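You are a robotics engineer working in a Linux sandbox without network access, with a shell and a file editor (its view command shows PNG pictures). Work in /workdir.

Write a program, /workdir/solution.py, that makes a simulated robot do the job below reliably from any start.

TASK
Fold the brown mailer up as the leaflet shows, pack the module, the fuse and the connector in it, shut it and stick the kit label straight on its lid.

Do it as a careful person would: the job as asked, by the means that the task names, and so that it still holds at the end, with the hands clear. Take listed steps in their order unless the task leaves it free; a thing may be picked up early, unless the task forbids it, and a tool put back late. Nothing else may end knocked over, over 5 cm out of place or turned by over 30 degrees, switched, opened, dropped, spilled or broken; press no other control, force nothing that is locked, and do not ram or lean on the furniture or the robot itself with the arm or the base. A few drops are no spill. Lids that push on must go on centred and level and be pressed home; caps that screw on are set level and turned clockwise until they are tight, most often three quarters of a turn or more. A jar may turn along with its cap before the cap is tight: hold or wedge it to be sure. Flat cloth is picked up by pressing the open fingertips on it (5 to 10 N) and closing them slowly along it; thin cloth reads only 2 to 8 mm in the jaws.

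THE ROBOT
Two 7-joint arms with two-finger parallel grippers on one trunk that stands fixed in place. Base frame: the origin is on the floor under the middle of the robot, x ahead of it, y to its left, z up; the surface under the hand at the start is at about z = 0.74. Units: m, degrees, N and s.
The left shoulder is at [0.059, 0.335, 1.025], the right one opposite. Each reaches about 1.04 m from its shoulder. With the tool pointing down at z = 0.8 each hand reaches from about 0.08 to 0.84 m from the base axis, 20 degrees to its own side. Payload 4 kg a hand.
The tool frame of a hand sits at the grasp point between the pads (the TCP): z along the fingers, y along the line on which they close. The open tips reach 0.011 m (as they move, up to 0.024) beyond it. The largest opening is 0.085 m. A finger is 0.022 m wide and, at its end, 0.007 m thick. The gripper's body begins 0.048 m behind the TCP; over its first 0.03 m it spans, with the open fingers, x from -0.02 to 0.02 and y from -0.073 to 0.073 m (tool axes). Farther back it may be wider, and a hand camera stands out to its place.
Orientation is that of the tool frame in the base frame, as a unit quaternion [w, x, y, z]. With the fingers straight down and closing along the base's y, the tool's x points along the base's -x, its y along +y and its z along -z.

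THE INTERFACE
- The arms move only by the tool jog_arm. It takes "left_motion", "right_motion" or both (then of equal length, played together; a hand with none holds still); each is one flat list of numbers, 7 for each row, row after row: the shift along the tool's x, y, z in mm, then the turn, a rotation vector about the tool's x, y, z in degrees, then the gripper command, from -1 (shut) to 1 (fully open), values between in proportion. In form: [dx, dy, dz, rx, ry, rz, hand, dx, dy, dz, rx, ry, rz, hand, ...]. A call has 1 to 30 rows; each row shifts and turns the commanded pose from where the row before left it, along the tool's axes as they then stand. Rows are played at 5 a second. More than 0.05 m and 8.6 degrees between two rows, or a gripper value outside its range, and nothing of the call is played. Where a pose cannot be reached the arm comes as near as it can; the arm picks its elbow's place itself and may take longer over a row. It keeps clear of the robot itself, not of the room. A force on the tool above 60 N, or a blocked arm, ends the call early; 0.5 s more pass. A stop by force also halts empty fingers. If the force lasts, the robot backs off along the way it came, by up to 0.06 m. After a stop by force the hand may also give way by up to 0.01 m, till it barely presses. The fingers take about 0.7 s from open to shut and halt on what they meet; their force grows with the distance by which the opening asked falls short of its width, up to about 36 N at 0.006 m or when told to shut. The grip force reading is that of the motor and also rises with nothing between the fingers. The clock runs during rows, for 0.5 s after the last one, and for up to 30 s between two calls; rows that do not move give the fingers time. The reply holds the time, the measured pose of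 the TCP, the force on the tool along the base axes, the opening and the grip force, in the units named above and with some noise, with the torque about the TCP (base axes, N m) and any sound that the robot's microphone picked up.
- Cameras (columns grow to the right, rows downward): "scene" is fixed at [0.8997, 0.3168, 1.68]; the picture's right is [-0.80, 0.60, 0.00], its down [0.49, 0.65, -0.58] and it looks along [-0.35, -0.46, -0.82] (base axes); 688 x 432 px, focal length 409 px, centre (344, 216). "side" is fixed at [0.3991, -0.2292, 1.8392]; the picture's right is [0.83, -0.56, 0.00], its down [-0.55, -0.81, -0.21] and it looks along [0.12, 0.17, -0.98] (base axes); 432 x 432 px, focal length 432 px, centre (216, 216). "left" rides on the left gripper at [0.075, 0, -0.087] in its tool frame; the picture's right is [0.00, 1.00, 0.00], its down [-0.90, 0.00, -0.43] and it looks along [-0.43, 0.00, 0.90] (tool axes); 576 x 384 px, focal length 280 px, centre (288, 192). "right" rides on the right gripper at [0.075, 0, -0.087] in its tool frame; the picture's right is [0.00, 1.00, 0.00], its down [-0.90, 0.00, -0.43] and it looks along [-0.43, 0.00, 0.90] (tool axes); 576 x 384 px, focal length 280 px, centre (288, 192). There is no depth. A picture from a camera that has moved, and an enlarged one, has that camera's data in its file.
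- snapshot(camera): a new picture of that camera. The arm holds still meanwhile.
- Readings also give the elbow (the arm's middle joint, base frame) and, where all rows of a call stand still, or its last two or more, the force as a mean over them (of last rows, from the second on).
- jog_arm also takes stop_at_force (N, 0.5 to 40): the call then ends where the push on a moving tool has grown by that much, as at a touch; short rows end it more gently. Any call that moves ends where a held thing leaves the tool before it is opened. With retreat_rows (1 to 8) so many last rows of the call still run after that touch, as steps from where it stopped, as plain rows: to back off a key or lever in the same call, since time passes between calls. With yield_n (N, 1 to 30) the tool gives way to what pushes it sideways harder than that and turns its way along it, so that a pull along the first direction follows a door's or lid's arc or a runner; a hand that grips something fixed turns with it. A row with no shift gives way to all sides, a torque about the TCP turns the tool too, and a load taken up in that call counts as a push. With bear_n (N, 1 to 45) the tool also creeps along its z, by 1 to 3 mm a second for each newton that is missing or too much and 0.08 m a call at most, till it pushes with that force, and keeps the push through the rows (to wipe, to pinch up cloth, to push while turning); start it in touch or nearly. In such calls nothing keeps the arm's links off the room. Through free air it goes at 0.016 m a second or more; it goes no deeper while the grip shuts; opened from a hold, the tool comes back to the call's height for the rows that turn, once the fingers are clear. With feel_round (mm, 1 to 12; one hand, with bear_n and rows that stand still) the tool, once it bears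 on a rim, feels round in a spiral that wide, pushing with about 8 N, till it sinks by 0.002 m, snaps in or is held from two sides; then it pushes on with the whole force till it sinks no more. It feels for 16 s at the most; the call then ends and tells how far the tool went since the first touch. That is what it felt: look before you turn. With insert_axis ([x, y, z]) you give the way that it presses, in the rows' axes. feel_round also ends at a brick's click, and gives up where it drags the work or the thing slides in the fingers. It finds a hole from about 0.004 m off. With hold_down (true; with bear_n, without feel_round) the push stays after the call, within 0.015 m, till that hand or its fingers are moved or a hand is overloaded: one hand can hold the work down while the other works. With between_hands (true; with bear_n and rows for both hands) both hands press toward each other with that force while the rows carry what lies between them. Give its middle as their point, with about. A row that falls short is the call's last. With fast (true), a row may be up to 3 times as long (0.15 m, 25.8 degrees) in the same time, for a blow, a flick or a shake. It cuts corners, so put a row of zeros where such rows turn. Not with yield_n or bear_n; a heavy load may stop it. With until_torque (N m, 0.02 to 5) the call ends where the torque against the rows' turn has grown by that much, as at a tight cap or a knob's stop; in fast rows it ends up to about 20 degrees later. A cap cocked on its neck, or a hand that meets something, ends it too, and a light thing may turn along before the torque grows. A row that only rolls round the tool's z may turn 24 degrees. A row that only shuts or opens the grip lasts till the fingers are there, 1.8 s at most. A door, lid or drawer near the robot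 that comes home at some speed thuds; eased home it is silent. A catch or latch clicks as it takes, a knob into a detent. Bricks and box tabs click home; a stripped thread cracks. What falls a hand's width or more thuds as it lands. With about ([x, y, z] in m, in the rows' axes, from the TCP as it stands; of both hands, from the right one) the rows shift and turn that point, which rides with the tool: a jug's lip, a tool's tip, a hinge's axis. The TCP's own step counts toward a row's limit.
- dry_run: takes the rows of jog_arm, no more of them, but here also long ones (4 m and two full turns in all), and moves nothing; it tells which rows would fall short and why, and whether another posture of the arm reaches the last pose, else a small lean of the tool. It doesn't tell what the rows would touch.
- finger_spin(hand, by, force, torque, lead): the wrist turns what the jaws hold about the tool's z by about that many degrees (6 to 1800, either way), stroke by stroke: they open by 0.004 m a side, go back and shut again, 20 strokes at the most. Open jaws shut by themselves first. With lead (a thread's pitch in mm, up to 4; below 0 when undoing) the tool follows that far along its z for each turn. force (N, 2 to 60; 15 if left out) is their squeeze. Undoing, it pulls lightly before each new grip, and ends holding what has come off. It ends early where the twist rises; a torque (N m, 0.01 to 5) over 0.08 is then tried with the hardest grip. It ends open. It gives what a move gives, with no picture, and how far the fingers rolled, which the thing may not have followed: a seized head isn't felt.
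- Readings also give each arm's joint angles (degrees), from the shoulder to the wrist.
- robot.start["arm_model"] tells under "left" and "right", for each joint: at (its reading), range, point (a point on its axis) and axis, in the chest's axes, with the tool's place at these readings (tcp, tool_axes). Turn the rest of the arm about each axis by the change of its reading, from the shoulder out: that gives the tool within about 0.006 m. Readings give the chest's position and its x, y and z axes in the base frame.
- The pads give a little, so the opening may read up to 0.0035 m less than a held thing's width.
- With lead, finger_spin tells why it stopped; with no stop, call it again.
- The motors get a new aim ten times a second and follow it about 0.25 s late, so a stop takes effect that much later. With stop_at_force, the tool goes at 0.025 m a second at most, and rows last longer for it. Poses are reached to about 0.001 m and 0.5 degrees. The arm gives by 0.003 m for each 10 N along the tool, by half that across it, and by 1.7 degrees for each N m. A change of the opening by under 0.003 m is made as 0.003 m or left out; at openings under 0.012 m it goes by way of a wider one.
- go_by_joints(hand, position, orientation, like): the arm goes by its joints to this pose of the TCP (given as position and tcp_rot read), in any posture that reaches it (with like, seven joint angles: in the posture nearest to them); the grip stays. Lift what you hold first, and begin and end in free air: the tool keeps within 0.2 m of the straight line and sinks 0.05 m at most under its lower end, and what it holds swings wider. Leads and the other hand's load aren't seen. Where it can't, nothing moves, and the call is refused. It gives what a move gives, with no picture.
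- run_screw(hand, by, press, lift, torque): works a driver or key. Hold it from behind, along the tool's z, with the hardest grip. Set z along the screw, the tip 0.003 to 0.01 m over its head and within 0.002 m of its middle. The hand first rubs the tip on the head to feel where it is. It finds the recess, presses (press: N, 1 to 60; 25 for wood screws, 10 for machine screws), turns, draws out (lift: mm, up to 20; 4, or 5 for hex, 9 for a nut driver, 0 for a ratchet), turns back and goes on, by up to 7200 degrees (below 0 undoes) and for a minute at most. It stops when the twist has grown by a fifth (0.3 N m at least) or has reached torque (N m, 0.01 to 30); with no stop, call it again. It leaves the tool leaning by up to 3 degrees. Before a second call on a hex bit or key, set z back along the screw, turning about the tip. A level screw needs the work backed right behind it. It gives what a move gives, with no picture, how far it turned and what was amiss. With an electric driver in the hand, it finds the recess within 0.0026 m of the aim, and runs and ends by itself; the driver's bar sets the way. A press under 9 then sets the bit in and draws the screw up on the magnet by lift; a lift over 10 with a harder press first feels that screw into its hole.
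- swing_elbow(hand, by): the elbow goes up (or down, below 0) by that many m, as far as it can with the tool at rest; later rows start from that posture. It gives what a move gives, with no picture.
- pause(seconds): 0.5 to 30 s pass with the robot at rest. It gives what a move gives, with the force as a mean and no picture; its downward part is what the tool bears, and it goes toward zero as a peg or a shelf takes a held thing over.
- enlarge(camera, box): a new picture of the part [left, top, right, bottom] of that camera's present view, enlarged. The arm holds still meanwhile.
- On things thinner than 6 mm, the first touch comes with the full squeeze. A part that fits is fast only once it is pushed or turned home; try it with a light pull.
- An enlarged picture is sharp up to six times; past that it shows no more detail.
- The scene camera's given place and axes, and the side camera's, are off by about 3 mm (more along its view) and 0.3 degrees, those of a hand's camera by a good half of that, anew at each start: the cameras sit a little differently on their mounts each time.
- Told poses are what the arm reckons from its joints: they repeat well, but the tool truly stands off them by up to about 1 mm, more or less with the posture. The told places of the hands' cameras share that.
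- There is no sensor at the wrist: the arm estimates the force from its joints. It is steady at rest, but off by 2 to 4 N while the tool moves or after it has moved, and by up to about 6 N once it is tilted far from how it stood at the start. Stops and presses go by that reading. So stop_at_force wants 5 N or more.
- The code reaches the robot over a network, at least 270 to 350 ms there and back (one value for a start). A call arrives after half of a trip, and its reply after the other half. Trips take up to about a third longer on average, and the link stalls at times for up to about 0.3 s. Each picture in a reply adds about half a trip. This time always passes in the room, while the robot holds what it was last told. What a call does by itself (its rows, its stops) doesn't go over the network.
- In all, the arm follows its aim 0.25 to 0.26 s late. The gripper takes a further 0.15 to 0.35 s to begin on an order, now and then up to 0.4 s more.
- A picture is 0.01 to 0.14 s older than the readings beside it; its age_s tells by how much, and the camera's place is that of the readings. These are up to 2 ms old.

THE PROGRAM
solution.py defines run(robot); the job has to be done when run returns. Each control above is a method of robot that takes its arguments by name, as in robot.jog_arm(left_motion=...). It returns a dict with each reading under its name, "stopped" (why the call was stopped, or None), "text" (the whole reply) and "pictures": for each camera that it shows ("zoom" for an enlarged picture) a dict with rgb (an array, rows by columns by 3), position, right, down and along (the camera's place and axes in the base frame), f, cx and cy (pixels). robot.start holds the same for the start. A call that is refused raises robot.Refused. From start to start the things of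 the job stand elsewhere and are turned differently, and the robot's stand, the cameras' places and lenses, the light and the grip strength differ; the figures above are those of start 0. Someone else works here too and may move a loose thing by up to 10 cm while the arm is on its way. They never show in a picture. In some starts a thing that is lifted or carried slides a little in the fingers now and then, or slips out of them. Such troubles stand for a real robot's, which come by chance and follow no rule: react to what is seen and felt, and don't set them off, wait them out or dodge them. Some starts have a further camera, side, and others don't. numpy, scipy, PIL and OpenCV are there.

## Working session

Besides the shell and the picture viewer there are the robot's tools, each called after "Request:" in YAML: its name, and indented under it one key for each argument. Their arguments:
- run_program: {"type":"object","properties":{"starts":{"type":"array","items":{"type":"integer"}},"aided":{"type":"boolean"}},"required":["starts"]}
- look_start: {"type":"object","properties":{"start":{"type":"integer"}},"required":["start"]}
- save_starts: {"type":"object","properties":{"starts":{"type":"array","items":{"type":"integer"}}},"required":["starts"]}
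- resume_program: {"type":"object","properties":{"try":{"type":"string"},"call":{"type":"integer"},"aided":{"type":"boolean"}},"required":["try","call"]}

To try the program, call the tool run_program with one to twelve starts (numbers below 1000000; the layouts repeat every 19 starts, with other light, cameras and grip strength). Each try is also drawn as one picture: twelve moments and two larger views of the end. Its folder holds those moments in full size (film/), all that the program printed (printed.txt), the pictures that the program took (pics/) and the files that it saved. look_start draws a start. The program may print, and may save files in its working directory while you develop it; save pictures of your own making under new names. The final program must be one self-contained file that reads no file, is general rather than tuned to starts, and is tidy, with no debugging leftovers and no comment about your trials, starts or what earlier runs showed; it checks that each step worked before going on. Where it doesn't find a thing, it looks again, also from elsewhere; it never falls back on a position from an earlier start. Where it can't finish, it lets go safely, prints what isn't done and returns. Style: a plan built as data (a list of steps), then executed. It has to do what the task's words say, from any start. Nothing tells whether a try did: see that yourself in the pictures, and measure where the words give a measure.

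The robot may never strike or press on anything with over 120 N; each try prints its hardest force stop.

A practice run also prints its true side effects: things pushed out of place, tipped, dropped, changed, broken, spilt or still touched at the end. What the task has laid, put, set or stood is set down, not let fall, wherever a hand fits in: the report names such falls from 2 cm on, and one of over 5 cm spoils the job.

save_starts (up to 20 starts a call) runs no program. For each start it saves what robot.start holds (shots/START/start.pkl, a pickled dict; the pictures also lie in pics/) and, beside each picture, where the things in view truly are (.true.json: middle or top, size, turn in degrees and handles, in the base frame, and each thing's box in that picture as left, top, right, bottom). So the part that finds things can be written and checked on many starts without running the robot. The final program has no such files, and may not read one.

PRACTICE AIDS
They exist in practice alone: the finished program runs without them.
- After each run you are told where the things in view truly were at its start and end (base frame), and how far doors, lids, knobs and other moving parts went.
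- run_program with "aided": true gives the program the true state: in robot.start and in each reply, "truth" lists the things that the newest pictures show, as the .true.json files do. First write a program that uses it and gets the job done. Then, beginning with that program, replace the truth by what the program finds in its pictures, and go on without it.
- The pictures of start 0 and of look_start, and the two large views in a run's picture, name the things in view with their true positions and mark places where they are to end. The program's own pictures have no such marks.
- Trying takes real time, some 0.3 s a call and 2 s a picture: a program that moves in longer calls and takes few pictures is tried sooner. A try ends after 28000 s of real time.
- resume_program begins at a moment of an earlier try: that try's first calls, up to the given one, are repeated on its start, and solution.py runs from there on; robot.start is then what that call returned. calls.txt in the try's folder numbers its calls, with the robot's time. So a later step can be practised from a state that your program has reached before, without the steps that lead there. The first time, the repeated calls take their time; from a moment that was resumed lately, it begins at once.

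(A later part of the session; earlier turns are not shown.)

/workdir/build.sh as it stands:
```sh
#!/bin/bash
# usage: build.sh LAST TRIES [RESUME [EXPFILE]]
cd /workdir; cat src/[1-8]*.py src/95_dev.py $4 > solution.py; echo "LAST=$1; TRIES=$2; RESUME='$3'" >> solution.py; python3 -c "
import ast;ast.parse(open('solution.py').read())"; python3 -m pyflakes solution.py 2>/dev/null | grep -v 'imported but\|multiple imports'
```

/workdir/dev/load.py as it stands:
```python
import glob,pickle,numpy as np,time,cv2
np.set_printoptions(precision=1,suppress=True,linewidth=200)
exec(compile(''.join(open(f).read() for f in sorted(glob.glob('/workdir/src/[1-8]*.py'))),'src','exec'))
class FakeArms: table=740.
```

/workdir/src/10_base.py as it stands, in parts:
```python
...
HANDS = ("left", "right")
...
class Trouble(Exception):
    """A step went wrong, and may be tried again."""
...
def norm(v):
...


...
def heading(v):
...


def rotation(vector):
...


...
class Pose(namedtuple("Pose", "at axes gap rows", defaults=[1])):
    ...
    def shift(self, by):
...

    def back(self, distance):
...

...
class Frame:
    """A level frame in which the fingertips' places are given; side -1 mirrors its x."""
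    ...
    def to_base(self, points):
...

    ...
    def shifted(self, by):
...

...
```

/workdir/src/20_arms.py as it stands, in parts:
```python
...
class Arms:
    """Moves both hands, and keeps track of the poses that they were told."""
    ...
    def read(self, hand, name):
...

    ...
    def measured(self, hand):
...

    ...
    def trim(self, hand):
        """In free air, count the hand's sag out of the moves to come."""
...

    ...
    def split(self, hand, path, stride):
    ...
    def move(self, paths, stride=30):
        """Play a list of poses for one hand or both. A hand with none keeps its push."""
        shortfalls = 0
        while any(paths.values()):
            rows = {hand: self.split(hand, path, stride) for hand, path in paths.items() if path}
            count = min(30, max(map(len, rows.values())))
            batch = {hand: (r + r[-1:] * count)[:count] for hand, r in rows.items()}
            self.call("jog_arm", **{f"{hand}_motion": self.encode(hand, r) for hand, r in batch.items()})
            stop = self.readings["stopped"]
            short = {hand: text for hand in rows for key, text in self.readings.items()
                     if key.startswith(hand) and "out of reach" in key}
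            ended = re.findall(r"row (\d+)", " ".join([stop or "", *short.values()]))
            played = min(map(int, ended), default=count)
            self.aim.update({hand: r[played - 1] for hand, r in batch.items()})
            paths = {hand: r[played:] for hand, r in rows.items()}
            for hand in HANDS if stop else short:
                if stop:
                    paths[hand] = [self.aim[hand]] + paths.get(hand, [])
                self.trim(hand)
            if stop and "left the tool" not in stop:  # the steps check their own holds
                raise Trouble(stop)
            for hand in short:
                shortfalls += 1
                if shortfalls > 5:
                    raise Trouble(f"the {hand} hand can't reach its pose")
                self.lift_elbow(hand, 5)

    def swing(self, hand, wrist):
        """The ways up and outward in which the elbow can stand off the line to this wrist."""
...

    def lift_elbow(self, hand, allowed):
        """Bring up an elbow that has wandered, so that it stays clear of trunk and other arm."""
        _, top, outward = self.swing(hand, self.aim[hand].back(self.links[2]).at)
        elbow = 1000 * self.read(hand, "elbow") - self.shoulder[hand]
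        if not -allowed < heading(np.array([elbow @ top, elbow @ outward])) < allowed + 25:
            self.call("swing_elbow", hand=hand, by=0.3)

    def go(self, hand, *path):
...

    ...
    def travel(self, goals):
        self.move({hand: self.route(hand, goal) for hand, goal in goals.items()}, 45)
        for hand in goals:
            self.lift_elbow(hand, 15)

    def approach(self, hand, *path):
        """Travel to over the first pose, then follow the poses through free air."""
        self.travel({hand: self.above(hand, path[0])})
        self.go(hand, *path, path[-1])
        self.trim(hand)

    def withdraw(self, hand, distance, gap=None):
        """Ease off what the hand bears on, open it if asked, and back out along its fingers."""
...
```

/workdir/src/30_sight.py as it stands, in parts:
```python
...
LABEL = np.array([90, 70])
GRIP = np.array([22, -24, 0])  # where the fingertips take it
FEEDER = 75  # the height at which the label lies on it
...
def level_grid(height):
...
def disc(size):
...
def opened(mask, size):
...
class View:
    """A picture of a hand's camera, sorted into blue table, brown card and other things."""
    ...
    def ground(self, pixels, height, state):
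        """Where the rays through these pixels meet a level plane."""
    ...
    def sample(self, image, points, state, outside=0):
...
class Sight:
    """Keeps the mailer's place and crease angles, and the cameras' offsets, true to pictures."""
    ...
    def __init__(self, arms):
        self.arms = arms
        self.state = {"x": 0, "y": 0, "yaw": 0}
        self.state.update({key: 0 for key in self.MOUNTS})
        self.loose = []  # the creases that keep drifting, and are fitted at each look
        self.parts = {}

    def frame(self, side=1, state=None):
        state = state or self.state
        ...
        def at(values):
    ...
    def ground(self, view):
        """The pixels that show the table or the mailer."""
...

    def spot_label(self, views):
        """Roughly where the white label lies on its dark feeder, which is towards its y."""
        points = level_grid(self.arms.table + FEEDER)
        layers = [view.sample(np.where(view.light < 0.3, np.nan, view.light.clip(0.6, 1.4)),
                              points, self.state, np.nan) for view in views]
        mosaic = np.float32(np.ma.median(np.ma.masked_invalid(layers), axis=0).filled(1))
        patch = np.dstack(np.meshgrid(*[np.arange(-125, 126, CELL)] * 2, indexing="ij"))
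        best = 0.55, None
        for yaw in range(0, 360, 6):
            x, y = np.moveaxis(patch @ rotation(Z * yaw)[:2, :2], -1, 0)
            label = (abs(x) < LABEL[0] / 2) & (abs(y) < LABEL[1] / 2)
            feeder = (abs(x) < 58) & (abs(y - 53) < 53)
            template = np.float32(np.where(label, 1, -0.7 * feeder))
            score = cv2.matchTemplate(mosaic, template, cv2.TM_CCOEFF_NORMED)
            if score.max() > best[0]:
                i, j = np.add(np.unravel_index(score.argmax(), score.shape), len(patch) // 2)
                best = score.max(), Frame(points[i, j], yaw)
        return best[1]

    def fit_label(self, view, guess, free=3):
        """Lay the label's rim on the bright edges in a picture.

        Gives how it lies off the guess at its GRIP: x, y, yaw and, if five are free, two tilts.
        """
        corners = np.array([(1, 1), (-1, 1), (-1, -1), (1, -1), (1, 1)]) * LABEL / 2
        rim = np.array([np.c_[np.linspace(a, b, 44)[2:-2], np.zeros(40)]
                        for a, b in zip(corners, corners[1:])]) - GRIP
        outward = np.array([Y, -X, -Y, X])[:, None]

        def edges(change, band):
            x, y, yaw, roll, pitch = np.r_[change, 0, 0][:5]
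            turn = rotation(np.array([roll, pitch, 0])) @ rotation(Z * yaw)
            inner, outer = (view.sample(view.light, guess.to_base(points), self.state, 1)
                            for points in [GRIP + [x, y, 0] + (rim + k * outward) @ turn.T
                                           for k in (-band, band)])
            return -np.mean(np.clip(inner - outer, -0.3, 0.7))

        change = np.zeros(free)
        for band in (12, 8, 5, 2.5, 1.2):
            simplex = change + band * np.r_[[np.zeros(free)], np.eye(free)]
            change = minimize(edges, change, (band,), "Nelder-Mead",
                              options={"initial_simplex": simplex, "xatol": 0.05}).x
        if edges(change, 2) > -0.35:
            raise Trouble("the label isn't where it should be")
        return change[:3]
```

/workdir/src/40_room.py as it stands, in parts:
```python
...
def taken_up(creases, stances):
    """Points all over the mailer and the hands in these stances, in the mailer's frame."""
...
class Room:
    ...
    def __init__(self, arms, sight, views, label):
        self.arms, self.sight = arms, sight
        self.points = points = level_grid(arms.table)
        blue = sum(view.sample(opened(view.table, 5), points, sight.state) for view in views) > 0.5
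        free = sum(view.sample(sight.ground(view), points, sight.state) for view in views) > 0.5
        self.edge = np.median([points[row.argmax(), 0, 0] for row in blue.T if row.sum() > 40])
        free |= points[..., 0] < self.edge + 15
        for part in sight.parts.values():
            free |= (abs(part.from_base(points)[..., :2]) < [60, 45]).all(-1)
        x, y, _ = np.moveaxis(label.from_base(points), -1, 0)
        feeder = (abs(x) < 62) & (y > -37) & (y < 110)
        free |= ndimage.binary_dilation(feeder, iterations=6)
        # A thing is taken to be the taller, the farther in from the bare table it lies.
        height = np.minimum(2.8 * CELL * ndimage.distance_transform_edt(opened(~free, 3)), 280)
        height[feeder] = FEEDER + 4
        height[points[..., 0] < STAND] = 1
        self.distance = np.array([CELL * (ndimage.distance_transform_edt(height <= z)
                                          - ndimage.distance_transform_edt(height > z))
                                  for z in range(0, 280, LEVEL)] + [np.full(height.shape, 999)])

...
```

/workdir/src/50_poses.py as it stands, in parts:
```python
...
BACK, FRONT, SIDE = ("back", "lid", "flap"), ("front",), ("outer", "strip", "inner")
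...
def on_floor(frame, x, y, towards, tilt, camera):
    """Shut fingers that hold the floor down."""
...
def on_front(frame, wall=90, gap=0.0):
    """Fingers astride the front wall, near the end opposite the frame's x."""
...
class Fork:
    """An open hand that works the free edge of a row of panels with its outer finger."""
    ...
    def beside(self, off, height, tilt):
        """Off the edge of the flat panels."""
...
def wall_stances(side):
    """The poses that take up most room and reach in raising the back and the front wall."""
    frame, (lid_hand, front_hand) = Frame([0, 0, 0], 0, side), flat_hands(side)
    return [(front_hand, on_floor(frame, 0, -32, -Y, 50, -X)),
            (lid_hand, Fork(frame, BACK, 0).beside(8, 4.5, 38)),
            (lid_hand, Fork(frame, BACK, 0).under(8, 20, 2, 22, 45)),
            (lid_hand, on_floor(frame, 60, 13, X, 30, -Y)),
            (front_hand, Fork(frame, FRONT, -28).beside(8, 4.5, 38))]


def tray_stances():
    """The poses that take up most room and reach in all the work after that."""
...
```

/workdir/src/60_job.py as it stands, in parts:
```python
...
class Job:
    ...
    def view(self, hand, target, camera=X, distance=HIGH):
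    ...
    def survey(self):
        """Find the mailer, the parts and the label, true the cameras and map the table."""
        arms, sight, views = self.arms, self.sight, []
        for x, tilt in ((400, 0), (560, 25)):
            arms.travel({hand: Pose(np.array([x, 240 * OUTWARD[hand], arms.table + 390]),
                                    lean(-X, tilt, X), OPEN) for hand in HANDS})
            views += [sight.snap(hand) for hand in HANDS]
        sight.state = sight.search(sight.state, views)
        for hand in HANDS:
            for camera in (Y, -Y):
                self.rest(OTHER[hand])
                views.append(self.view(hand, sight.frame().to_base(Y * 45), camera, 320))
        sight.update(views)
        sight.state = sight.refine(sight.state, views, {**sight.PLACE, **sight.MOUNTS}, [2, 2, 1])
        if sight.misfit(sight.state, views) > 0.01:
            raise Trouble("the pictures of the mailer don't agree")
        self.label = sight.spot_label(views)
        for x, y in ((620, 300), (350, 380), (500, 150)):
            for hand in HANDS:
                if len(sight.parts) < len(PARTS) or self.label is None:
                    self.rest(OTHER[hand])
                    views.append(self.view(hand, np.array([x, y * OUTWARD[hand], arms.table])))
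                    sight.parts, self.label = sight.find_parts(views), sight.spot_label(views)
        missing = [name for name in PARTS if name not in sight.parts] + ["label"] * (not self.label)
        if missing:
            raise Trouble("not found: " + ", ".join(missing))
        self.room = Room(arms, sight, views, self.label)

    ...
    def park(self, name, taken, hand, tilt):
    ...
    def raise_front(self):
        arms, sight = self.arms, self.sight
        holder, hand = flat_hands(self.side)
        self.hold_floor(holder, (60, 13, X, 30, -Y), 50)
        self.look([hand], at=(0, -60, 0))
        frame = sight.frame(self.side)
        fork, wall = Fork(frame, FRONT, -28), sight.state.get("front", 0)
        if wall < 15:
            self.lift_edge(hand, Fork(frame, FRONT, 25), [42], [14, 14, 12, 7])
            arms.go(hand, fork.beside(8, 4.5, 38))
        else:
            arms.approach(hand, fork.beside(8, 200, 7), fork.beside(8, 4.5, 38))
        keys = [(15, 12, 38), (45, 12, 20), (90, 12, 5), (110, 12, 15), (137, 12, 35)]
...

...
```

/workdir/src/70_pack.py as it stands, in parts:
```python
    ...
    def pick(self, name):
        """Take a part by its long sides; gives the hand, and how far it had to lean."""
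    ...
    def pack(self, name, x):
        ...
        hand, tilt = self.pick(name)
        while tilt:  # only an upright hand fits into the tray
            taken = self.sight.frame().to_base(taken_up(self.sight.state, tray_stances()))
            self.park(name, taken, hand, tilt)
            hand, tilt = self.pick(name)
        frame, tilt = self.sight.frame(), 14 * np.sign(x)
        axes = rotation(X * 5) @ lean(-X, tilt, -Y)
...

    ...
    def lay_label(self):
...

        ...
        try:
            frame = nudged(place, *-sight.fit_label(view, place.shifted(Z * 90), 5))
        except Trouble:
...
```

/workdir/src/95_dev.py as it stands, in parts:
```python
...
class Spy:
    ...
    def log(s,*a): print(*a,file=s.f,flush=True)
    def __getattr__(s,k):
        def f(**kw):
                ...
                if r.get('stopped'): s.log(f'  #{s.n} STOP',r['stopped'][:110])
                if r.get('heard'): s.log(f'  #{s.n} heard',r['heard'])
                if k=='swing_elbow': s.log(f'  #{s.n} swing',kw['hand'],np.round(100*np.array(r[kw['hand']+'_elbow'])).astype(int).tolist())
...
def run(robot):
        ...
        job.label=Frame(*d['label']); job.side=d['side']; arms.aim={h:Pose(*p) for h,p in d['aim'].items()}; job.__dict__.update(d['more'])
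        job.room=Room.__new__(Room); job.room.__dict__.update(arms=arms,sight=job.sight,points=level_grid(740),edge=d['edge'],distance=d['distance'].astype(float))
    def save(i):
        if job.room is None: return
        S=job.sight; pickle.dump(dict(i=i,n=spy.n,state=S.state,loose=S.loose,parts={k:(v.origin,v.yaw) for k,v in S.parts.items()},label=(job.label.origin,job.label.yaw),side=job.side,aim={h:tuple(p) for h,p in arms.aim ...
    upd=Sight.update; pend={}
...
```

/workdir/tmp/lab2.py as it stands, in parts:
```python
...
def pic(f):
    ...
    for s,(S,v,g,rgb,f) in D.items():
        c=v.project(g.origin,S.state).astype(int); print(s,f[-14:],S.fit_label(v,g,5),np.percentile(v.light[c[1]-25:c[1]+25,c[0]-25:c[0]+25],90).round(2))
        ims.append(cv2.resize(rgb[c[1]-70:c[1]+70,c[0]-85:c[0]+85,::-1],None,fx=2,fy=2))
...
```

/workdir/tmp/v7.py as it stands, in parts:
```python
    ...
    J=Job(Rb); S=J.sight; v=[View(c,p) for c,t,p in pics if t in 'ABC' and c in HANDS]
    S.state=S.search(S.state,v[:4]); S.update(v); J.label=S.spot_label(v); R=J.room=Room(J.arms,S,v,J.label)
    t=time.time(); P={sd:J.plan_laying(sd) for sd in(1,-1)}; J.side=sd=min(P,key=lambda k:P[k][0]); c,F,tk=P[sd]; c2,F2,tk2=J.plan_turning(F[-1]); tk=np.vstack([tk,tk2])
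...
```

View /workdir/tmp/a.png

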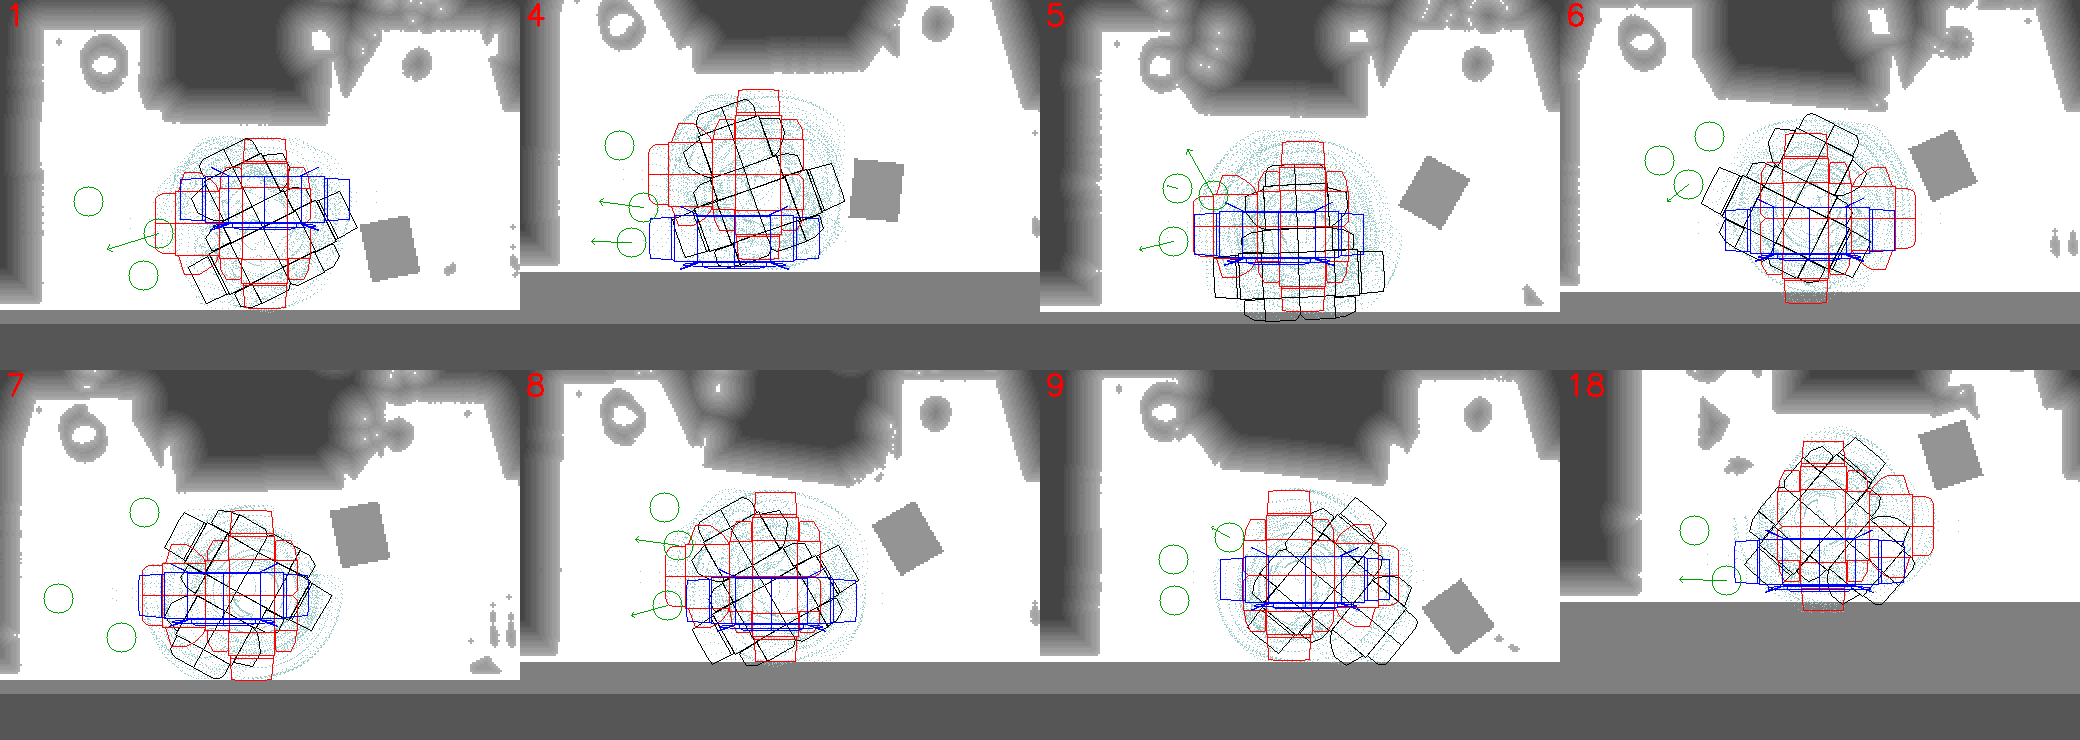

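```bash
cd /workdir; python3 - <<'E'
def sub(f,a,b,n=1):
    s=open(f).read(); assert s.count(a)>=1,(f,a); assert n==0 or s.count(a)==n,(f,a,s.count(a)); open(f,'w').write(s.replace(a,b))
def between(f,a,b,new):
    s=open(f).read(); i=s.index(a); j=s.index(b,i) if b else len(s); open(f,'w').write(s[:i]+new+s[j:])
f='src/30_sight.py'
between(f,'    def fit_label(self',None,'''    def fit_label(self, view, guess, held=False):
        """Lay the label's rim on the edges of its white; tell its x, y and yaw off the guess."""
        corners = np.array([(1, 1), (-1, 1), (-1, -1), (1, -1), (1, 1)]) * LABEL / 2
        rim = np.array([np.c_[np.linspace(a, b, 44)[2:-2], np.zeros(40)]
                        for a, b in zip(corners, corners[1:])]) - GRIP
        outward = np.array([Y, -X, -Y, X])[:, None]
        blank = cv2.morphologyEx(view.light, cv2.MORPH_CLOSE, disc(9)).clip(0.8, 1.8)

        def edges(change, band):
            x, y, yaw, roll, pitch = np.r_[change, 0, 0][:5]
            turn = rotation(np.array([roll, pitch, 0])) @ rotation(Z * yaw)
            inner, outer = (view.sample(blank, guess.to_base(points), self.state, 1)
                            for points in [GRIP + [x, y, 0] + (rim + k * outward) @ turn.T
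                                           for k in (-band, band)])
            return -np.mean(inner - outer)

        def fit(change):
            for band in (6, 3, 1.5, 1):
                simplex = change + band * np.r_[[np.zeros(len(change))], np.eye(len(change))]
                change = minimize(edges, change, (band,), "Nelder-Mead",
                                  options={"initial_simplex": simplex, "xatol": 0.05}).x
            return change

        tilts = [-3, -10] if held else []  # a held label hangs down a little
        best = min((fit(np.array([x, y, yaw, *tilts], float)) for x in (-6, 6) for y in (-6, 6)
                    for yaw in (-8, 8)), key=lambda change: edges(change, 1))
        if edges(best, 2) > -0.3:
            raise Trouble("the label isn't where it should be")
        self.dbg=best,edges(best,2)
        return best[:3]

''')
sub('src/70_pack.py','place.shifted(Z * 90), 5)','place.shifted(Z * 90), True)')
sub('tmp/lab2.py','S.fit_label(v,g,5)','S.fit_label(v,g,True),S.dbg')
E
time python3 tmp/lab2.py
```

```text
1 s/529_left.png [-0.2  0.  -1.9] (array([ -0.2,   0. ,  -1.9, -12. , -28.5]), np.float32(-0.7674126)) 1.9
2 s/537_left.png [-0.2  3.4 -1.9] (array([ -0.2,   3.4,  -1.9, -12.3, -29.8]), np.float32(-0.7537045)) 2.0
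3 s/519_left.png [ 1.9  1.3 -2.2] (array([  1.9,   1.3,  -2.2, -12. , -28.9]), np.float32(-0.73551655)) 1.93
4 s/520_left.png [-1.2  2.8 -2. ] (array([ -1.2,   2.8,  -2. , -11.2, -24.6]), np.float32(-0.7526227)) 1.92
7 s/508_left.png [-2.   0.3 -1.9] (array([ -2. ,   0.3,  -1.9, -11.7, -32.3]), np.float32(-0.75300425)) 2.02
8 s/536_left.png [-0.2  0.1 -1.3] (array([ -0.2,   0.1,  -1.3, -17.5, -27.6]), np.float32(-0.7310914)) 2.01
10 s/536_left.png [ 1.   2.3 -2.5] (array([  1. ,   2.3,  -2.5,  -8.2, -10.5]), np.float32(-0.6057051)) 1.99
11 s/516_left.png [-2.4 -1.6 -1.7] (array([ -2.4,  -1.6,  -1.7, -11.2, -32.1]), np.float32(-0.7255076)) 1.79
16 /562_right.png [-3.5  1.7  1.4] (array([ -3.5,   1.7,   1.4,  -2.8, -34. ]), np.float32(-0.7358473)) 1.79
17 s/517_left.png [-2.3  1.7 -1.9] (array([ -2.3,   1.7,  -1.9, -12.5, -31. ]), np.float32(-0.7695137)) 1.91
18 /507_right.png [-2.8  1.1 -0.1] (array([ -2.8,   1.1,  -0.1,  -0.9, -36.4]), np.float32(-0.6731306)) 1.91
['runs/077_start9/pics/489_right.png', 'runs/077_start9/pics/492_right.png', 'runs/077_start9/pics/497_right.png', 'runs/077_start9/pics/502_right.png']
real	0m9.539s
user	0m9.612s
sys	0m0.116s
```

View /workdir/tmp/a.png

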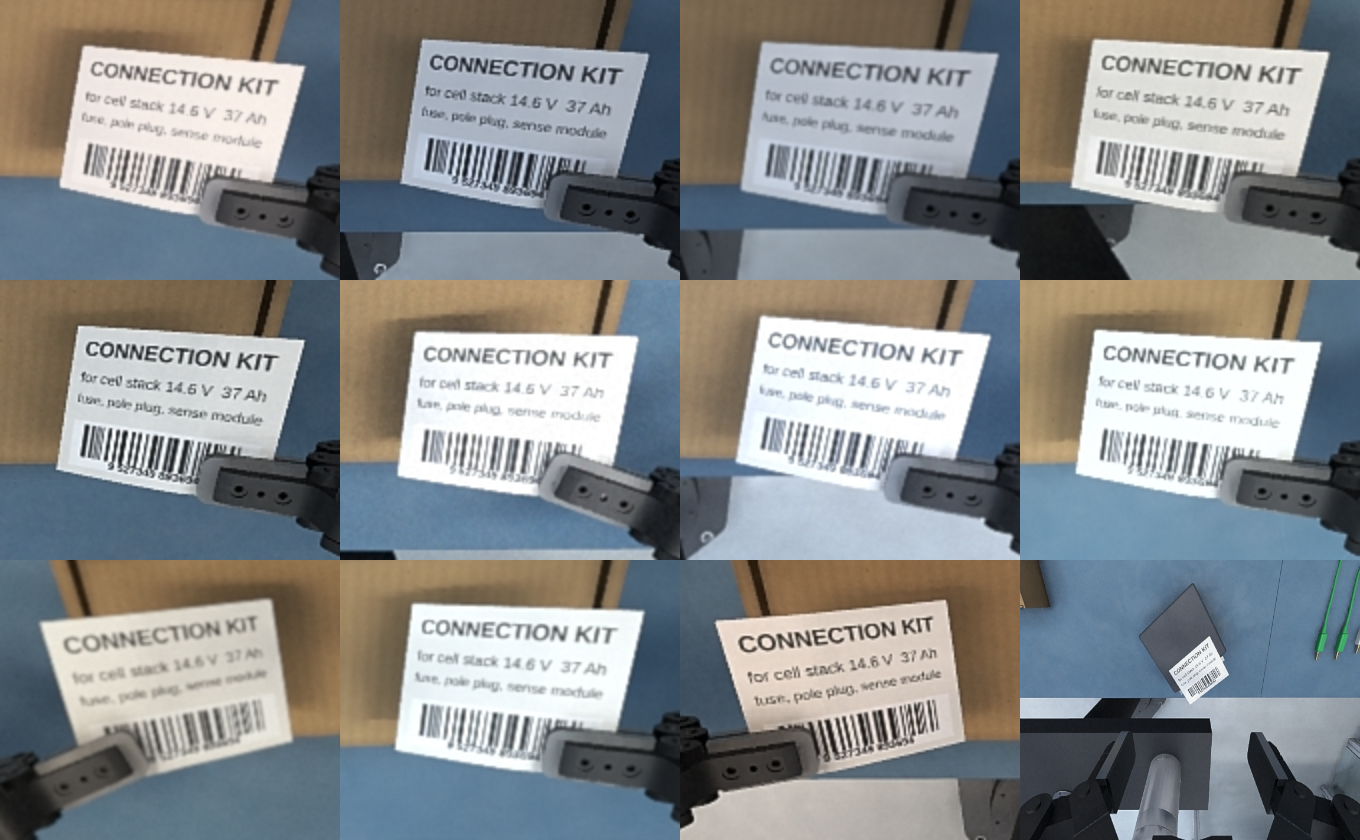

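```bash
cd /workdir; sed -i 's/tilts = \[-3, -10\] if held else \[\]  # a held label hangs down a little/tilts = [-10, -30] if held else []  # a held label droops/' src/30_sight.py; python3 tmp/lab2.py | cut -c1-110 | awk '{print $1,$3,$4,$5,$6,$(NF-2),$(NF-1)}' | head -11; cat > tmp/lab3.py <<'E'
__name__='x'
exec(open('tmp/lab2.py').read())
st=pickle.load(open(f'runs/077_start9/state19.pkl','rb')); S=Sight(FakeArms); S.state=st['state']; print(st['label'])
for f in sorted(glob.glob(f'runs/077_start9/pics/*.png'))[-3:]:
    v=View('right',pic(f)); g=S.spot_label([v]); print(g.origin,g.yaw)
    try: print(S.fit_label(v,Frame(*st['label'])),S.dbg)
    except Trouble as e: print(e)
E
python3 tmp/lab3.py; sed -n 14,22p runs/077_start16/log.txt | cut -c1-150; grep -n '^8[3-7]\b' runs/077_start16/calls.txt | cut -c1-200; sed -n 20,30p runs/077_start3/log.txt | cut -c1-250
```

```text
1 [-0.2 0.1 -2. ] -28.5]), np.float32(-0.76767915))
2 [-0.2 3.4 -1.9] (array([ -29.8]), np.float32(-0.7538805))
3 [ 2. 1.3 -2.3] -28.7]), np.float32(-0.7355919))
4 [-1.2 2.8 -1.9] (array([ -24.7]), np.float32(-0.7526033))
7 [-2. 0.3 -1.9] (array([ -32.3]), np.float32(-0.75318396))
8 [-0.3 -0. -1.2] (array([ -28.2]), np.float32(-0.73058426))
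10 [-1.3 2.5 -1.5] (array([ -31.8]), np.float32(-0.62013054))
11 [-2.3 -1.6 -1.9] (array([ -31.8]), np.float32(-0.7255513))
16 [-3.5 1.7 1.3] (array([ -33.9]), np.float32(-0.73593664))
17 [-2.3 1.7 -1.8] (array([ -31.2]), np.float32(-0.76950645))
18 [-2.8 1.1 -0. ] -36.4]), np.float32(-0.6720807))
(array([ 325., -420.,  815.]), 306.0)
[ 250. -100.  815.] 90.0
[-0.4 -1.6 -1.3] (array([-0.4, -1.6, -1.3]), np.float32(-0.7795308))
[ 250. -100.  815.] 90.0
[-0.4 -1.5 -1.4] (array([-0.4, -1.5, -1.4]), np.float32(-0.78329945))
[ 250. -100.  815.] 90.0
[-0.4 -1.6 -1.4] (array([-0.4, -1.6, -1.4]), np.float32(-0.7844296))
  #54 l (424,3,359) err -0.0 1.5 0.1 mis 0
  #67 l (424,4,360) err -0.1 1.4 0.8 mis 3 B58/55
  #79 lr (426,1,359) err 2.0 -0.6 -0.0 mis 1 B87/87
== 4 raise the front wall #79 t=217 [14, 26, 143] [18, -36, 143]
  #82 l (423,3,359) err -1.2 0.9 0.0 mis 4 B87/87
  #87 STOP stopped in row 5 (left hand): the force on the tool passed its limit at 64 N (the readings are from after the 
  #87 TROUBLE stopped in row 5 (left hand): the force on the tool passed its limit at 64 N (the readings are from after the stop) (forearm on the robo
  #90 swing left [9, 42, 144]
  #90 left hand o row 1 elbows [0.0851, 0.4209, 1.4352] [0.152, -0.3692, 1.4341] at [0.38, 0.3774, 1.0297] [0.4203, -0.2314, 1.0303]
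83:83 227.6 s jog_arm
84:84 230.9 s jog_arm
85:85 234.4 s jog_arm
86:86 236.1 s jog_arm
87:87 238.2 s jog_arm
== 5 turn the lid towards the robot #118 t=312 [30, 31, 137] [31, -25, 135]
  #121 lr (602,47,181) err 0.5 1.7 0.1 mis 0 B85/86
  #124 r (601,47,181) err -0.1 2.1 0.1 mis 0 B84/86
  #126 right hand  row 7 (row 7: joint 4 at its end (1 is at the shoulder); short by 0.021 m and 0.0 degrees) elbows [0.0891, 0.345, 1.4441] [0.3969, -0.094, 1.1119] at [0.3807, 0.38, 1.0307] [0.6467, 0.099, 0.8564]
  #127 swing right [40, -9, 111]
  #127 right hand  row 1 elbows [0.0891, 0.345, 1.4441] [0.3969, -0.094, 1.1119] at [0.3807, 0.38, 1.0307] [0.6467, 0.0989, 0.8565]
  #128 right hand  row 1 (row 1: joint 4 at its end (1 is at the shoulder); short by 0.011 m and 0.0 degrees) elbows [0.0891, 0.345, 1.4441] [0.3971, -0.095, 1.115] at [0.3807, 0.38, 1.0307] [0.6495, 0.0998, 0.8468]
  #137 lr (499,4,90) err -0.2 0.9 -0.1 mis 0 B82/?
== 6 fold in the first two ears #137 t=356 [23, 31, 141] [21, -27, 141]
  #140 r (499,5,90) err 0.2 2.0 0.0 mis 0 B82/83
  #146 l (500,3,90) err -1.0 0.2 -0.0 mis 0 B81/83
```

```bash
cd /workdir; python3 - <<'E'
def sub(f,a,b,n=1):
    s=open(f).read(); assert s.count(a)>=1,(f,a); assert n==0 or s.count(a)==n,(f,a,s.count(a)); open(f,'w').write(s.replace(a,b))
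f='src/30_sight.py'
sub(f,"        self.dbg=best,edges(best,2)\n","")
sub(f,"        self.parts = {}\n","        self.parts = {}\n        self.edge = 0    # the x of the table's near edge\n")
sub(f,'''    def spot_label(self, views):
        """Roughly where the white label lies on its dark feeder, which is towards its y."""
        points = level_grid(self.arms.table + FEEDER)
        layers = [view.sample(np.where(view.light < 0.3, np.nan, view.light.clip(0.6, 1.4)),
                              points, self.state, np.nan) for view in views]
''','''    def find_edge(self, views):
        points = level_grid(self.arms.table)
        blue = sum(view.sample(opened(view.table, 5), points, self.state) for view in views) > 0.5
        self.edge = np.median([points[row.argmax(), 0, 0] for row in blue.T if row.sum() > 40])

    def spot_label(self, views):
        """Roughly where the white label lies on its dark feeder, which is towards its y."""
        points, layers = level_grid(self.arms.table + FEEDER), []
        for view in views:
            pixels = np.argwhere(view.light >= 0)[:, ::-1]
            ahead = view.ground(pixels, self.arms.table, self.state)[:, 0].reshape(view.light.shape)
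            light = np.where((view.light < 0.3) | (ahead < self.edge), np.nan, view.light)
            layers.append(view.sample(light.clip(0.6, 1.4), points, self.state, np.nan))
''')
f='src/40_room.py'
sub(f,'''        blue = sum(view.sample(opened(view.table, 5), points, sight.state) for view in views) > 0.5
''','')
sub(f,'''        self.edge = np.median([points[row.argmax(), 0, 0] for row in blue.T if row.sum() > 40])
''','')
sub(f,'self.edge','self.sight.edge',0)
sub(f,'free |= points[..., 0] < self.sight.edge + 15','free |= points[..., 0] < sight.edge + 15')
sub('src/60_job.py','''        self.label = sight.spot_label(views)
        for x''','''        sight.find_edge(views)
        self.label = sight.spot_label(views)
        for x''')
sub('src/50_poses.py','''            (front_hand, Fork(frame, FRONT, -28).beside(8, 4.5, 38))]''','''            (front_hand, Fork(frame, FRONT, -28).beside(8, 4.5, 38)),
            (lid_hand, on_front(frame).shift(Z * 30))]''')
f='src/95_dev.py'
sub(f,"edge=d['edge'],distance=d['distance'].astype(float))","distance=d['distance'].astype(float)); job.sight.edge=d['edge']")
sub(f,"job.room.edge","job.sight.edge",0)
sub('tmp/v7.py','R.edge','S.edge',0); sub('tmp/v7.py','J.label=S.spot_label(v)','S.find_edge(v); J.label=S.spot_label(v)')
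sub('tmp/lab3.py',"print(st['label'])","print(st['label']); S.edge=st['edge']"); sub('tmp/lab3.py',",S.dbg","")
E
python3 tmp/lab3.py
cat > exp/a.py <<'E'
def EXP(job):
    a=job.arms
    for h in HANDS: print(h,a.read(h,'position'),a.read(h,'elbow'),a.read(h,'joint angles'),a.read(h,'force'),a.measured(h).back(a.links[2]).at.round())
    a.robot.snapshot(camera='scene'); a.robot.snapshot(camera='right')
E
./build.sh 4 1 077_start16/state4.pkl exp/a.py
```

```text
(array([ 325., -420.,  815.]), 306.0)
[ 325. -420.  815.] 306.0
[-0.4 -1.6 -1.3]
[ 325. -420.  815.] 306.0
[-0.4 -1.5 -1.4]
[ 325. -420.  815.] 306.0
[-0.4 -1.6 -1.4]
```

Request:
resume_program:
  try: "077_start16"
  call: 86
  aided: true

```text
start 16: the program ran to its end; ended at 239 s after 3 calls; force stops 0; side effects: bx box is still touched; picture: runs/078_start16/film.png
truly, at the start (base frame, m): brown mailer middle [0.354, 0.114, 0.741], turned -107.0 degrees; module middle [0.381, 0.504, 0.749], turned 46.0 degrees; brown mailer inside top [0.358, 0.112, 0.743], turned -107.0 degrees; fuse middle [0.305, 0.36, 0.75], turned 29.0 degrees; connector middle [0.51, 0.33, 0.751], turned 156.0 degrees; kit label middle [0.28, -0.229, 0.815], turned -113.0 degrees; brown mailer right back ear middle [0.401, -0.019, 0.741], turned to 0.0 degrees (shut 90.0, open 0.0); brown mailer right outer wall middle [0.318, -0.001, 0.741], turned to -0.0 degrees (shut 90.0, open 0.0); brown mailer right wall top middle [0.308, -0.032, 0.741], turned to 0.0 degrees (shut 90.0, open 0.0); brown mailer right inner wall middle [0.299, -0.062, 0.741], turned to 0.0 degrees (shut 90.0, open 0.0); brown mailer back wall middle [0.436, 0.088, 0.741], turned to -0.0 degrees (shut 90.0, open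 0.0); brown mailer right lid wing middle [0.486, -0.034, 0.741], turned to 0.0 degrees (shut 90.0, open 0.0); brown mailer right front ear middle [0.24, 0.032, 0.741], turned to -0.0 degrees (shut 90.0, open 0.0); brown mailer lid middle [0.516, 0.063, 0.741], turned to -0.0 degrees (shut 90.0, open 0.0); brown mailer front wall middle [0.273, 0.139, 0.741], turned to 0.0 degrees (shut 90.0, open 0.0); label feeder middle [0.324, -0.248, 0.777], turned -113.0 degrees
truly, at the end (base frame, m): brown mailer middle [0.425, 0.002, 0.741], turned -1.0 degrees; module middle [0.381, 0.504, 0.749], turned 46.0 degrees; brown mailer inside top [0.425, 0.006, 0.743], turned -1.0 degrees; fuse middle [0.305, 0.36, 0.75], turned 29.0 degrees; connector middle [0.552, 0.35, 0.751], turned 155.0 degrees; kit label middle [0.28, -0.229, 0.815], turned -113.0 degrees; brown mailer left outer wall middle [0.305, 0.004, 0.742], turned to 0.2 degrees (shut 90.0, open 0.0); brown mailer left back ear middle [0.315, 0.071, 0.768], turned to -18.5 degrees (shut 90.0, open 0.0); brown mailer left wall top middle [0.272, 0.005, 0.742], turned to 0.1 degrees (shut 90.0, open 0.0); brown mailer back wall middle [0.426, 0.062, 0.77], turned to 83.9 degrees (shut 90.0, open 0.0); brown mailer left front ear middle [0.311, -0.08, 0.742], turned to 0.0 degrees (shut 90.0, open 0.0); brown mailer left lid wing middle [0.325, 0.076, 0.854], turned to -0.1 degrees (shut 90.0, open 0.0); brown mailer left inner wall middle [0.241, 0.006, 0.742], turned to -0.0 degrees (shut 90.0, open 0.0); brown mailer front wall middle [0.423, -0.083, 0.742], turned to 0.1 degrees (shut 90.0, open 0.0); brown mailer lid middle [0.426, 0.073, 0.853], turned to -3.2 degrees (shut 90.0, open 0.0); brown mailer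 right back ear middle [0.537, 0.067, 0.768], turned to -18.5 degrees (shut 90.0, open 0.0)
truly, parts that move: brown mailer right back ear turns from 90 (shut) to 0 (open) degrees: 0 at the start, -37.5 to 0 on the way, -18.5 at the end; brown mailer right outer wall turns from 90 (shut) to 0 (open) degrees: -0 at the start, -0 to 0.1 on the way, 0 at the end; brown mailer right wall top turns from 90 (shut) to 0 (open) degrees: 0 at the start, 0 to 0 on the way, 0 at the end; brown mailer right inner wall turns from 90 (shut) to 0 (open) degrees: 0 at the start, 0 to 0 on the way, 0 at the end; brown mailer back wall turns from 90 (shut) to 0 (open) degrees: -0 at the start, -0 to 149.1 on the way, 83.9 at the end; brown mailer right lid wing turns from 90 (shut) to 0 (open) degrees: 0 at the start, 0 to 0 on the way, 0 at the end; brown mailer right front ear turns from 90 (shut) to 0 (open) degrees: -0 at the start, -0 to -0 on the way, 0 at the end; brown mailer lid turns from 90 (shut) to 0 (open) degrees: -0 at the start, -19.8 to 26.5 on the way, -3.2 at the end
left [0.3532 0.0169 0.7631] [0.04   0.0139 1.3021] [ 94.9  48.2  40.8 128.8  28.2  -2.7  -6.3] [-12.4   2.6  52.7] [ 195.   21. 1029.]
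right [ 0.3792 -0.38    1.0302] [ 0.083  -0.3571  1.444 ] [-39.4   5.2 -32.8 105.2   3.   70.1   5.6] [0.7 0.1 1. ] [ 377. -380. 1340.]
```

```bash
cd /workdir; python3 - <<'E'
def sub(f,a,b,n=1):
    s=open(f).read(); assert s.count(a)>=1,(f,a); assert n==0 or s.count(a)==n,(f,a,s.count(a)); open(f,'w').write(s.replace(a,b))
f='src/20_arms.py'
sub(f,'def lift_elbow(self, hand, allowed):','def lift_elbow(self, hand, inward, outward):')
sub(f,'''        _, top, outward = self.swing(hand, self.aim[hand].back(self.links[2]).at)
''','''        _, top, side = self.swing(hand, self.aim[hand].back(self.links[2]).at)
''')
sub(f,'if not -allowed < heading(np.array([elbow @ top, elbow @ outward])) < allowed + 25:','if not -inward < heading(np.array([elbow @ top, elbow @ side])) < outward:')
sub(f,'self.lift_elbow(hand, 5)','self.lift_elbow(hand, 5, 30)')
sub(f,'self.lift_elbow(hand, 15)','self.lift_elbow(hand, 15, 40)')
sub(f,'''        self.go(hand, *path, path[-1])
        self.trim(hand)
''','''        self.go(hand, *path, path[-1])
        self.lift_elbow(hand, 15, 180)
        self.trim(hand)
''')
sub('src/60_job.py','(60, 13, X, 30, -Y)','(60, 13, X, 20, -Y)')
sub('src/50_poses.py','on_floor(frame, 60, 13, X, 30, -Y)','on_floor(frame, 60, 13, X, 20, -Y)')
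# dev: log how near elbows and forearms come to the trunk, and to each other
f='src/95_dev.py'
sub(f,"                if r.get('heard'):","""                if 'left_elbow' in r:
                    L={}
                    for h in HANDS:
                        q=Rotation.from_quat(np.roll(r[h+'_tcp_rot'],-1)).as_matrix(); p=1000*np.array(r[h+'_position']); w=p-308*q[:,2]; e=1000*np.array(r[h+'_elbow'])
                        L[h]=np.vstack([np.linspace(e,w,12),np.linspace(w,p-110*q[:,2],8)])
                        d=norm(np.maximum(0,np.c_[L[h][:,0]-90,abs(L[h][:,1])-150,L[h][:,2]-1150])).min()
                        if d<90: s.log(f'  #{s.n} NEAR trunk',h,round(d),e.round().tolist(),w.round().tolist())
                    d=norm(L['left'][:,None]-L['right'][None]).min()
                    if d<135: s.log(f'  #{s.n} NEAR arms',round(d))
                if r.get('heard'):""")
E
python3 - <<'E'
exec(open('/workdir/dev/load.py').read())
class Rb: start=pickle.load(open('/workdir/shots/0/start.pkl','rb'))
print(Arms(Rb).links)
L=np.linspace([40,14,1302],[195,21,1029],12); print(norm(np.maximum(0,np.c_[L[:,0]-90,abs(L[:,1])-150,L[:,2]-1150])).min())
E
cd /workdir; tmp/l.sh 077_start16 12 12 160; tmp/l.sh 077_start17 13 13 160; ls runs/077_start16/pics | awk -F_ '$1>355 && $1<385' | grep png | tr '\n' ' '
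```

```text
[420.8 314.5 309.5]
34.60210665731165
== 12 pack the module #313 t=870 [32, 29, 135] [24, -30, 141]
  #316 l (500,22,451) err -0.8 -0.6 0.2 mis 0 L2/2
  #331 TROUBLE the module isn't in the fingers ['pack', 'pk', 'pick', 'check_held']
  #338 l (500,22,451) err -0.6 -0.7 0.2 mis 0 L2/2
  #349 picked module ('left', 0) [467.0, 511.0] 42.0
  #357 l (500,22,451) err -0.5 -0.5 0.2 mis 0 L2/2
== 13 pack the fuse #318 t=871 [31, 17, 132] [9, -33, 144]
  #320 l (511,1,91) err -0.6 0.6 0.3 mis 0 L2/1
  #327 TROUBLE the fuse isn't in the fingers ['pack', 'pk', 'pick', 'check_held']
  #332 l (512,1,91) err -0.1 0.6 0.3 mis 0 L1/1
  #339 picked fuse ('left', 0) [406.0, 335.0] 22.0
  #346 l (511,0,91) err -0.6 0.4 0.3 mis 0 L1/1
361_right.png 366_left.png 371_left.png 375_left.png 379_left.png 
```

```bash
cd /workdir; python3 - <<'E'
import glob,pickle,numpy as np,re
for d in sorted(glob.glob('runs/07[57]_start*')):
    last={}; out=[]
    step={}
    i=None
    for l in open(d+'/log.txt'):
        if l.startswith('=='): i=l.split()[1]
        m=re.match(r'\s+#(\d+)',l)
        if m: step[int(m.group(1))]=i
    for f in sorted(glob.glob(d+'/fit*.pkl'),key=lambda f:int(re.findall(r'\d+',f)[-1])):
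        n=int(re.findall(r'\d+',f)[-1]); T=pickle.load(open(f,'rb'))[4]
        for k in ('brown mailer','module','fuse','connector','label feeder'):
            if k in T:
                p=1000*np.array(T[k]['centre'][:2])
                if k in last and np.linalg.norm(p-last[k])>12:
                    s=step.get(n)
                    if (k=='brown mailer' and s not in('2','5')) or k=='label feeder' or (k!='brown mailer' and s not in('2','12','13','14','5')): out.append((k[-6:],s,n,round(np.linalg.norm(p-last[k]))))
                last[k]=p
    print(d[5:],out)
E
grep -h "picked\|parts" runs/077_start1[67]/log.txt | cut -c1-140
```

```text
075_start0 []
075_start1 []
075_start2 []
075_start3 [('nector', '15', 412, 13)]
075_start4 []
075_start5 []
075_start6 []
075_start7 []
077_start1 []
077_start10 []
077_start11 []
077_start16 []
077_start17 []
077_start18 []
077_start2 []
077_start3 []
077_start4 []
077_start7 []
077_start8 []
077_start9 []
== 0 find the mailer, the parts and the label #0 t=0 [25, 37, 140] [16, -23, 142]
  parts {'module': [382.0, 503.0], 'fuse': [306.0, 359.0], 'connector': [510.0, 328.0]} edge 200.0
  #27 picked connector ('left', 0) [509.0, 330.0] 27.9
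  #349 picked module ('left', 0) [467.0, 511.0] 42.0
  #366 picked fuse ('left', 5) [298.0, 355.0] 22.1
  #377 picked fuse ('left', 0) [357.0, 374.0] 22.1
  #395 picked connector ('left', 0) [551.0, 349.0] 27.9
== 0 find the mailer, the parts and the label #0 t=0 [20, 34, 142] [27, -41, 138]
  parts {'fuse': [412.0, 276.0], 'connector': [680.0, 136.0], 'module': [503.0, 245.0]} edge 350.0
  #26 picked module ('left', 0) [504.0, 248.0] 42.0
  #311 picked module ('left', 0) [590.0, 270.0] 42.0
  #339 picked fuse ('left', 0) [406.0, 335.0] 22.0
  #355 picked connector ('left', 0) [681.0, 143.0] 28.0
```

```bash
cd /workdir; python3 - <<'E'
def sub(f,a,b,n=1):
    s=open(f).read(); assert s.count(a)>=1,(f,a); assert n==0 or s.count(a)==n,(f,a,s.count(a)); open(f,'w').write(s.replace(a,b))
sub('src/70_pack.py','''        while tilt:  # only an upright hand fits into the tray
            taken = self.sight.frame().to_base(taken_up(self.sight.state, tray_stances()))
            self.park(name, taken, hand, tilt)
            hand, tilt = self.pick(name)
''','''        if tilt:  # only an upright hand fits into the tray
            taken = self.sight.frame().to_base(taken_up(self.sight.state, tray_stances()))
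            self.park(name, taken, hand, tilt)
            hand, tilt = self.pick(name)
        if tilt:
            raise Trouble(f"the {name} can't be taken from straight above")
''')
E
./build.sh 20 3; awk 'length>100{print FILENAME": "FNR": "length}' src/[1-9]0*.py src/15*.py | wc -l
```

```text
14
```

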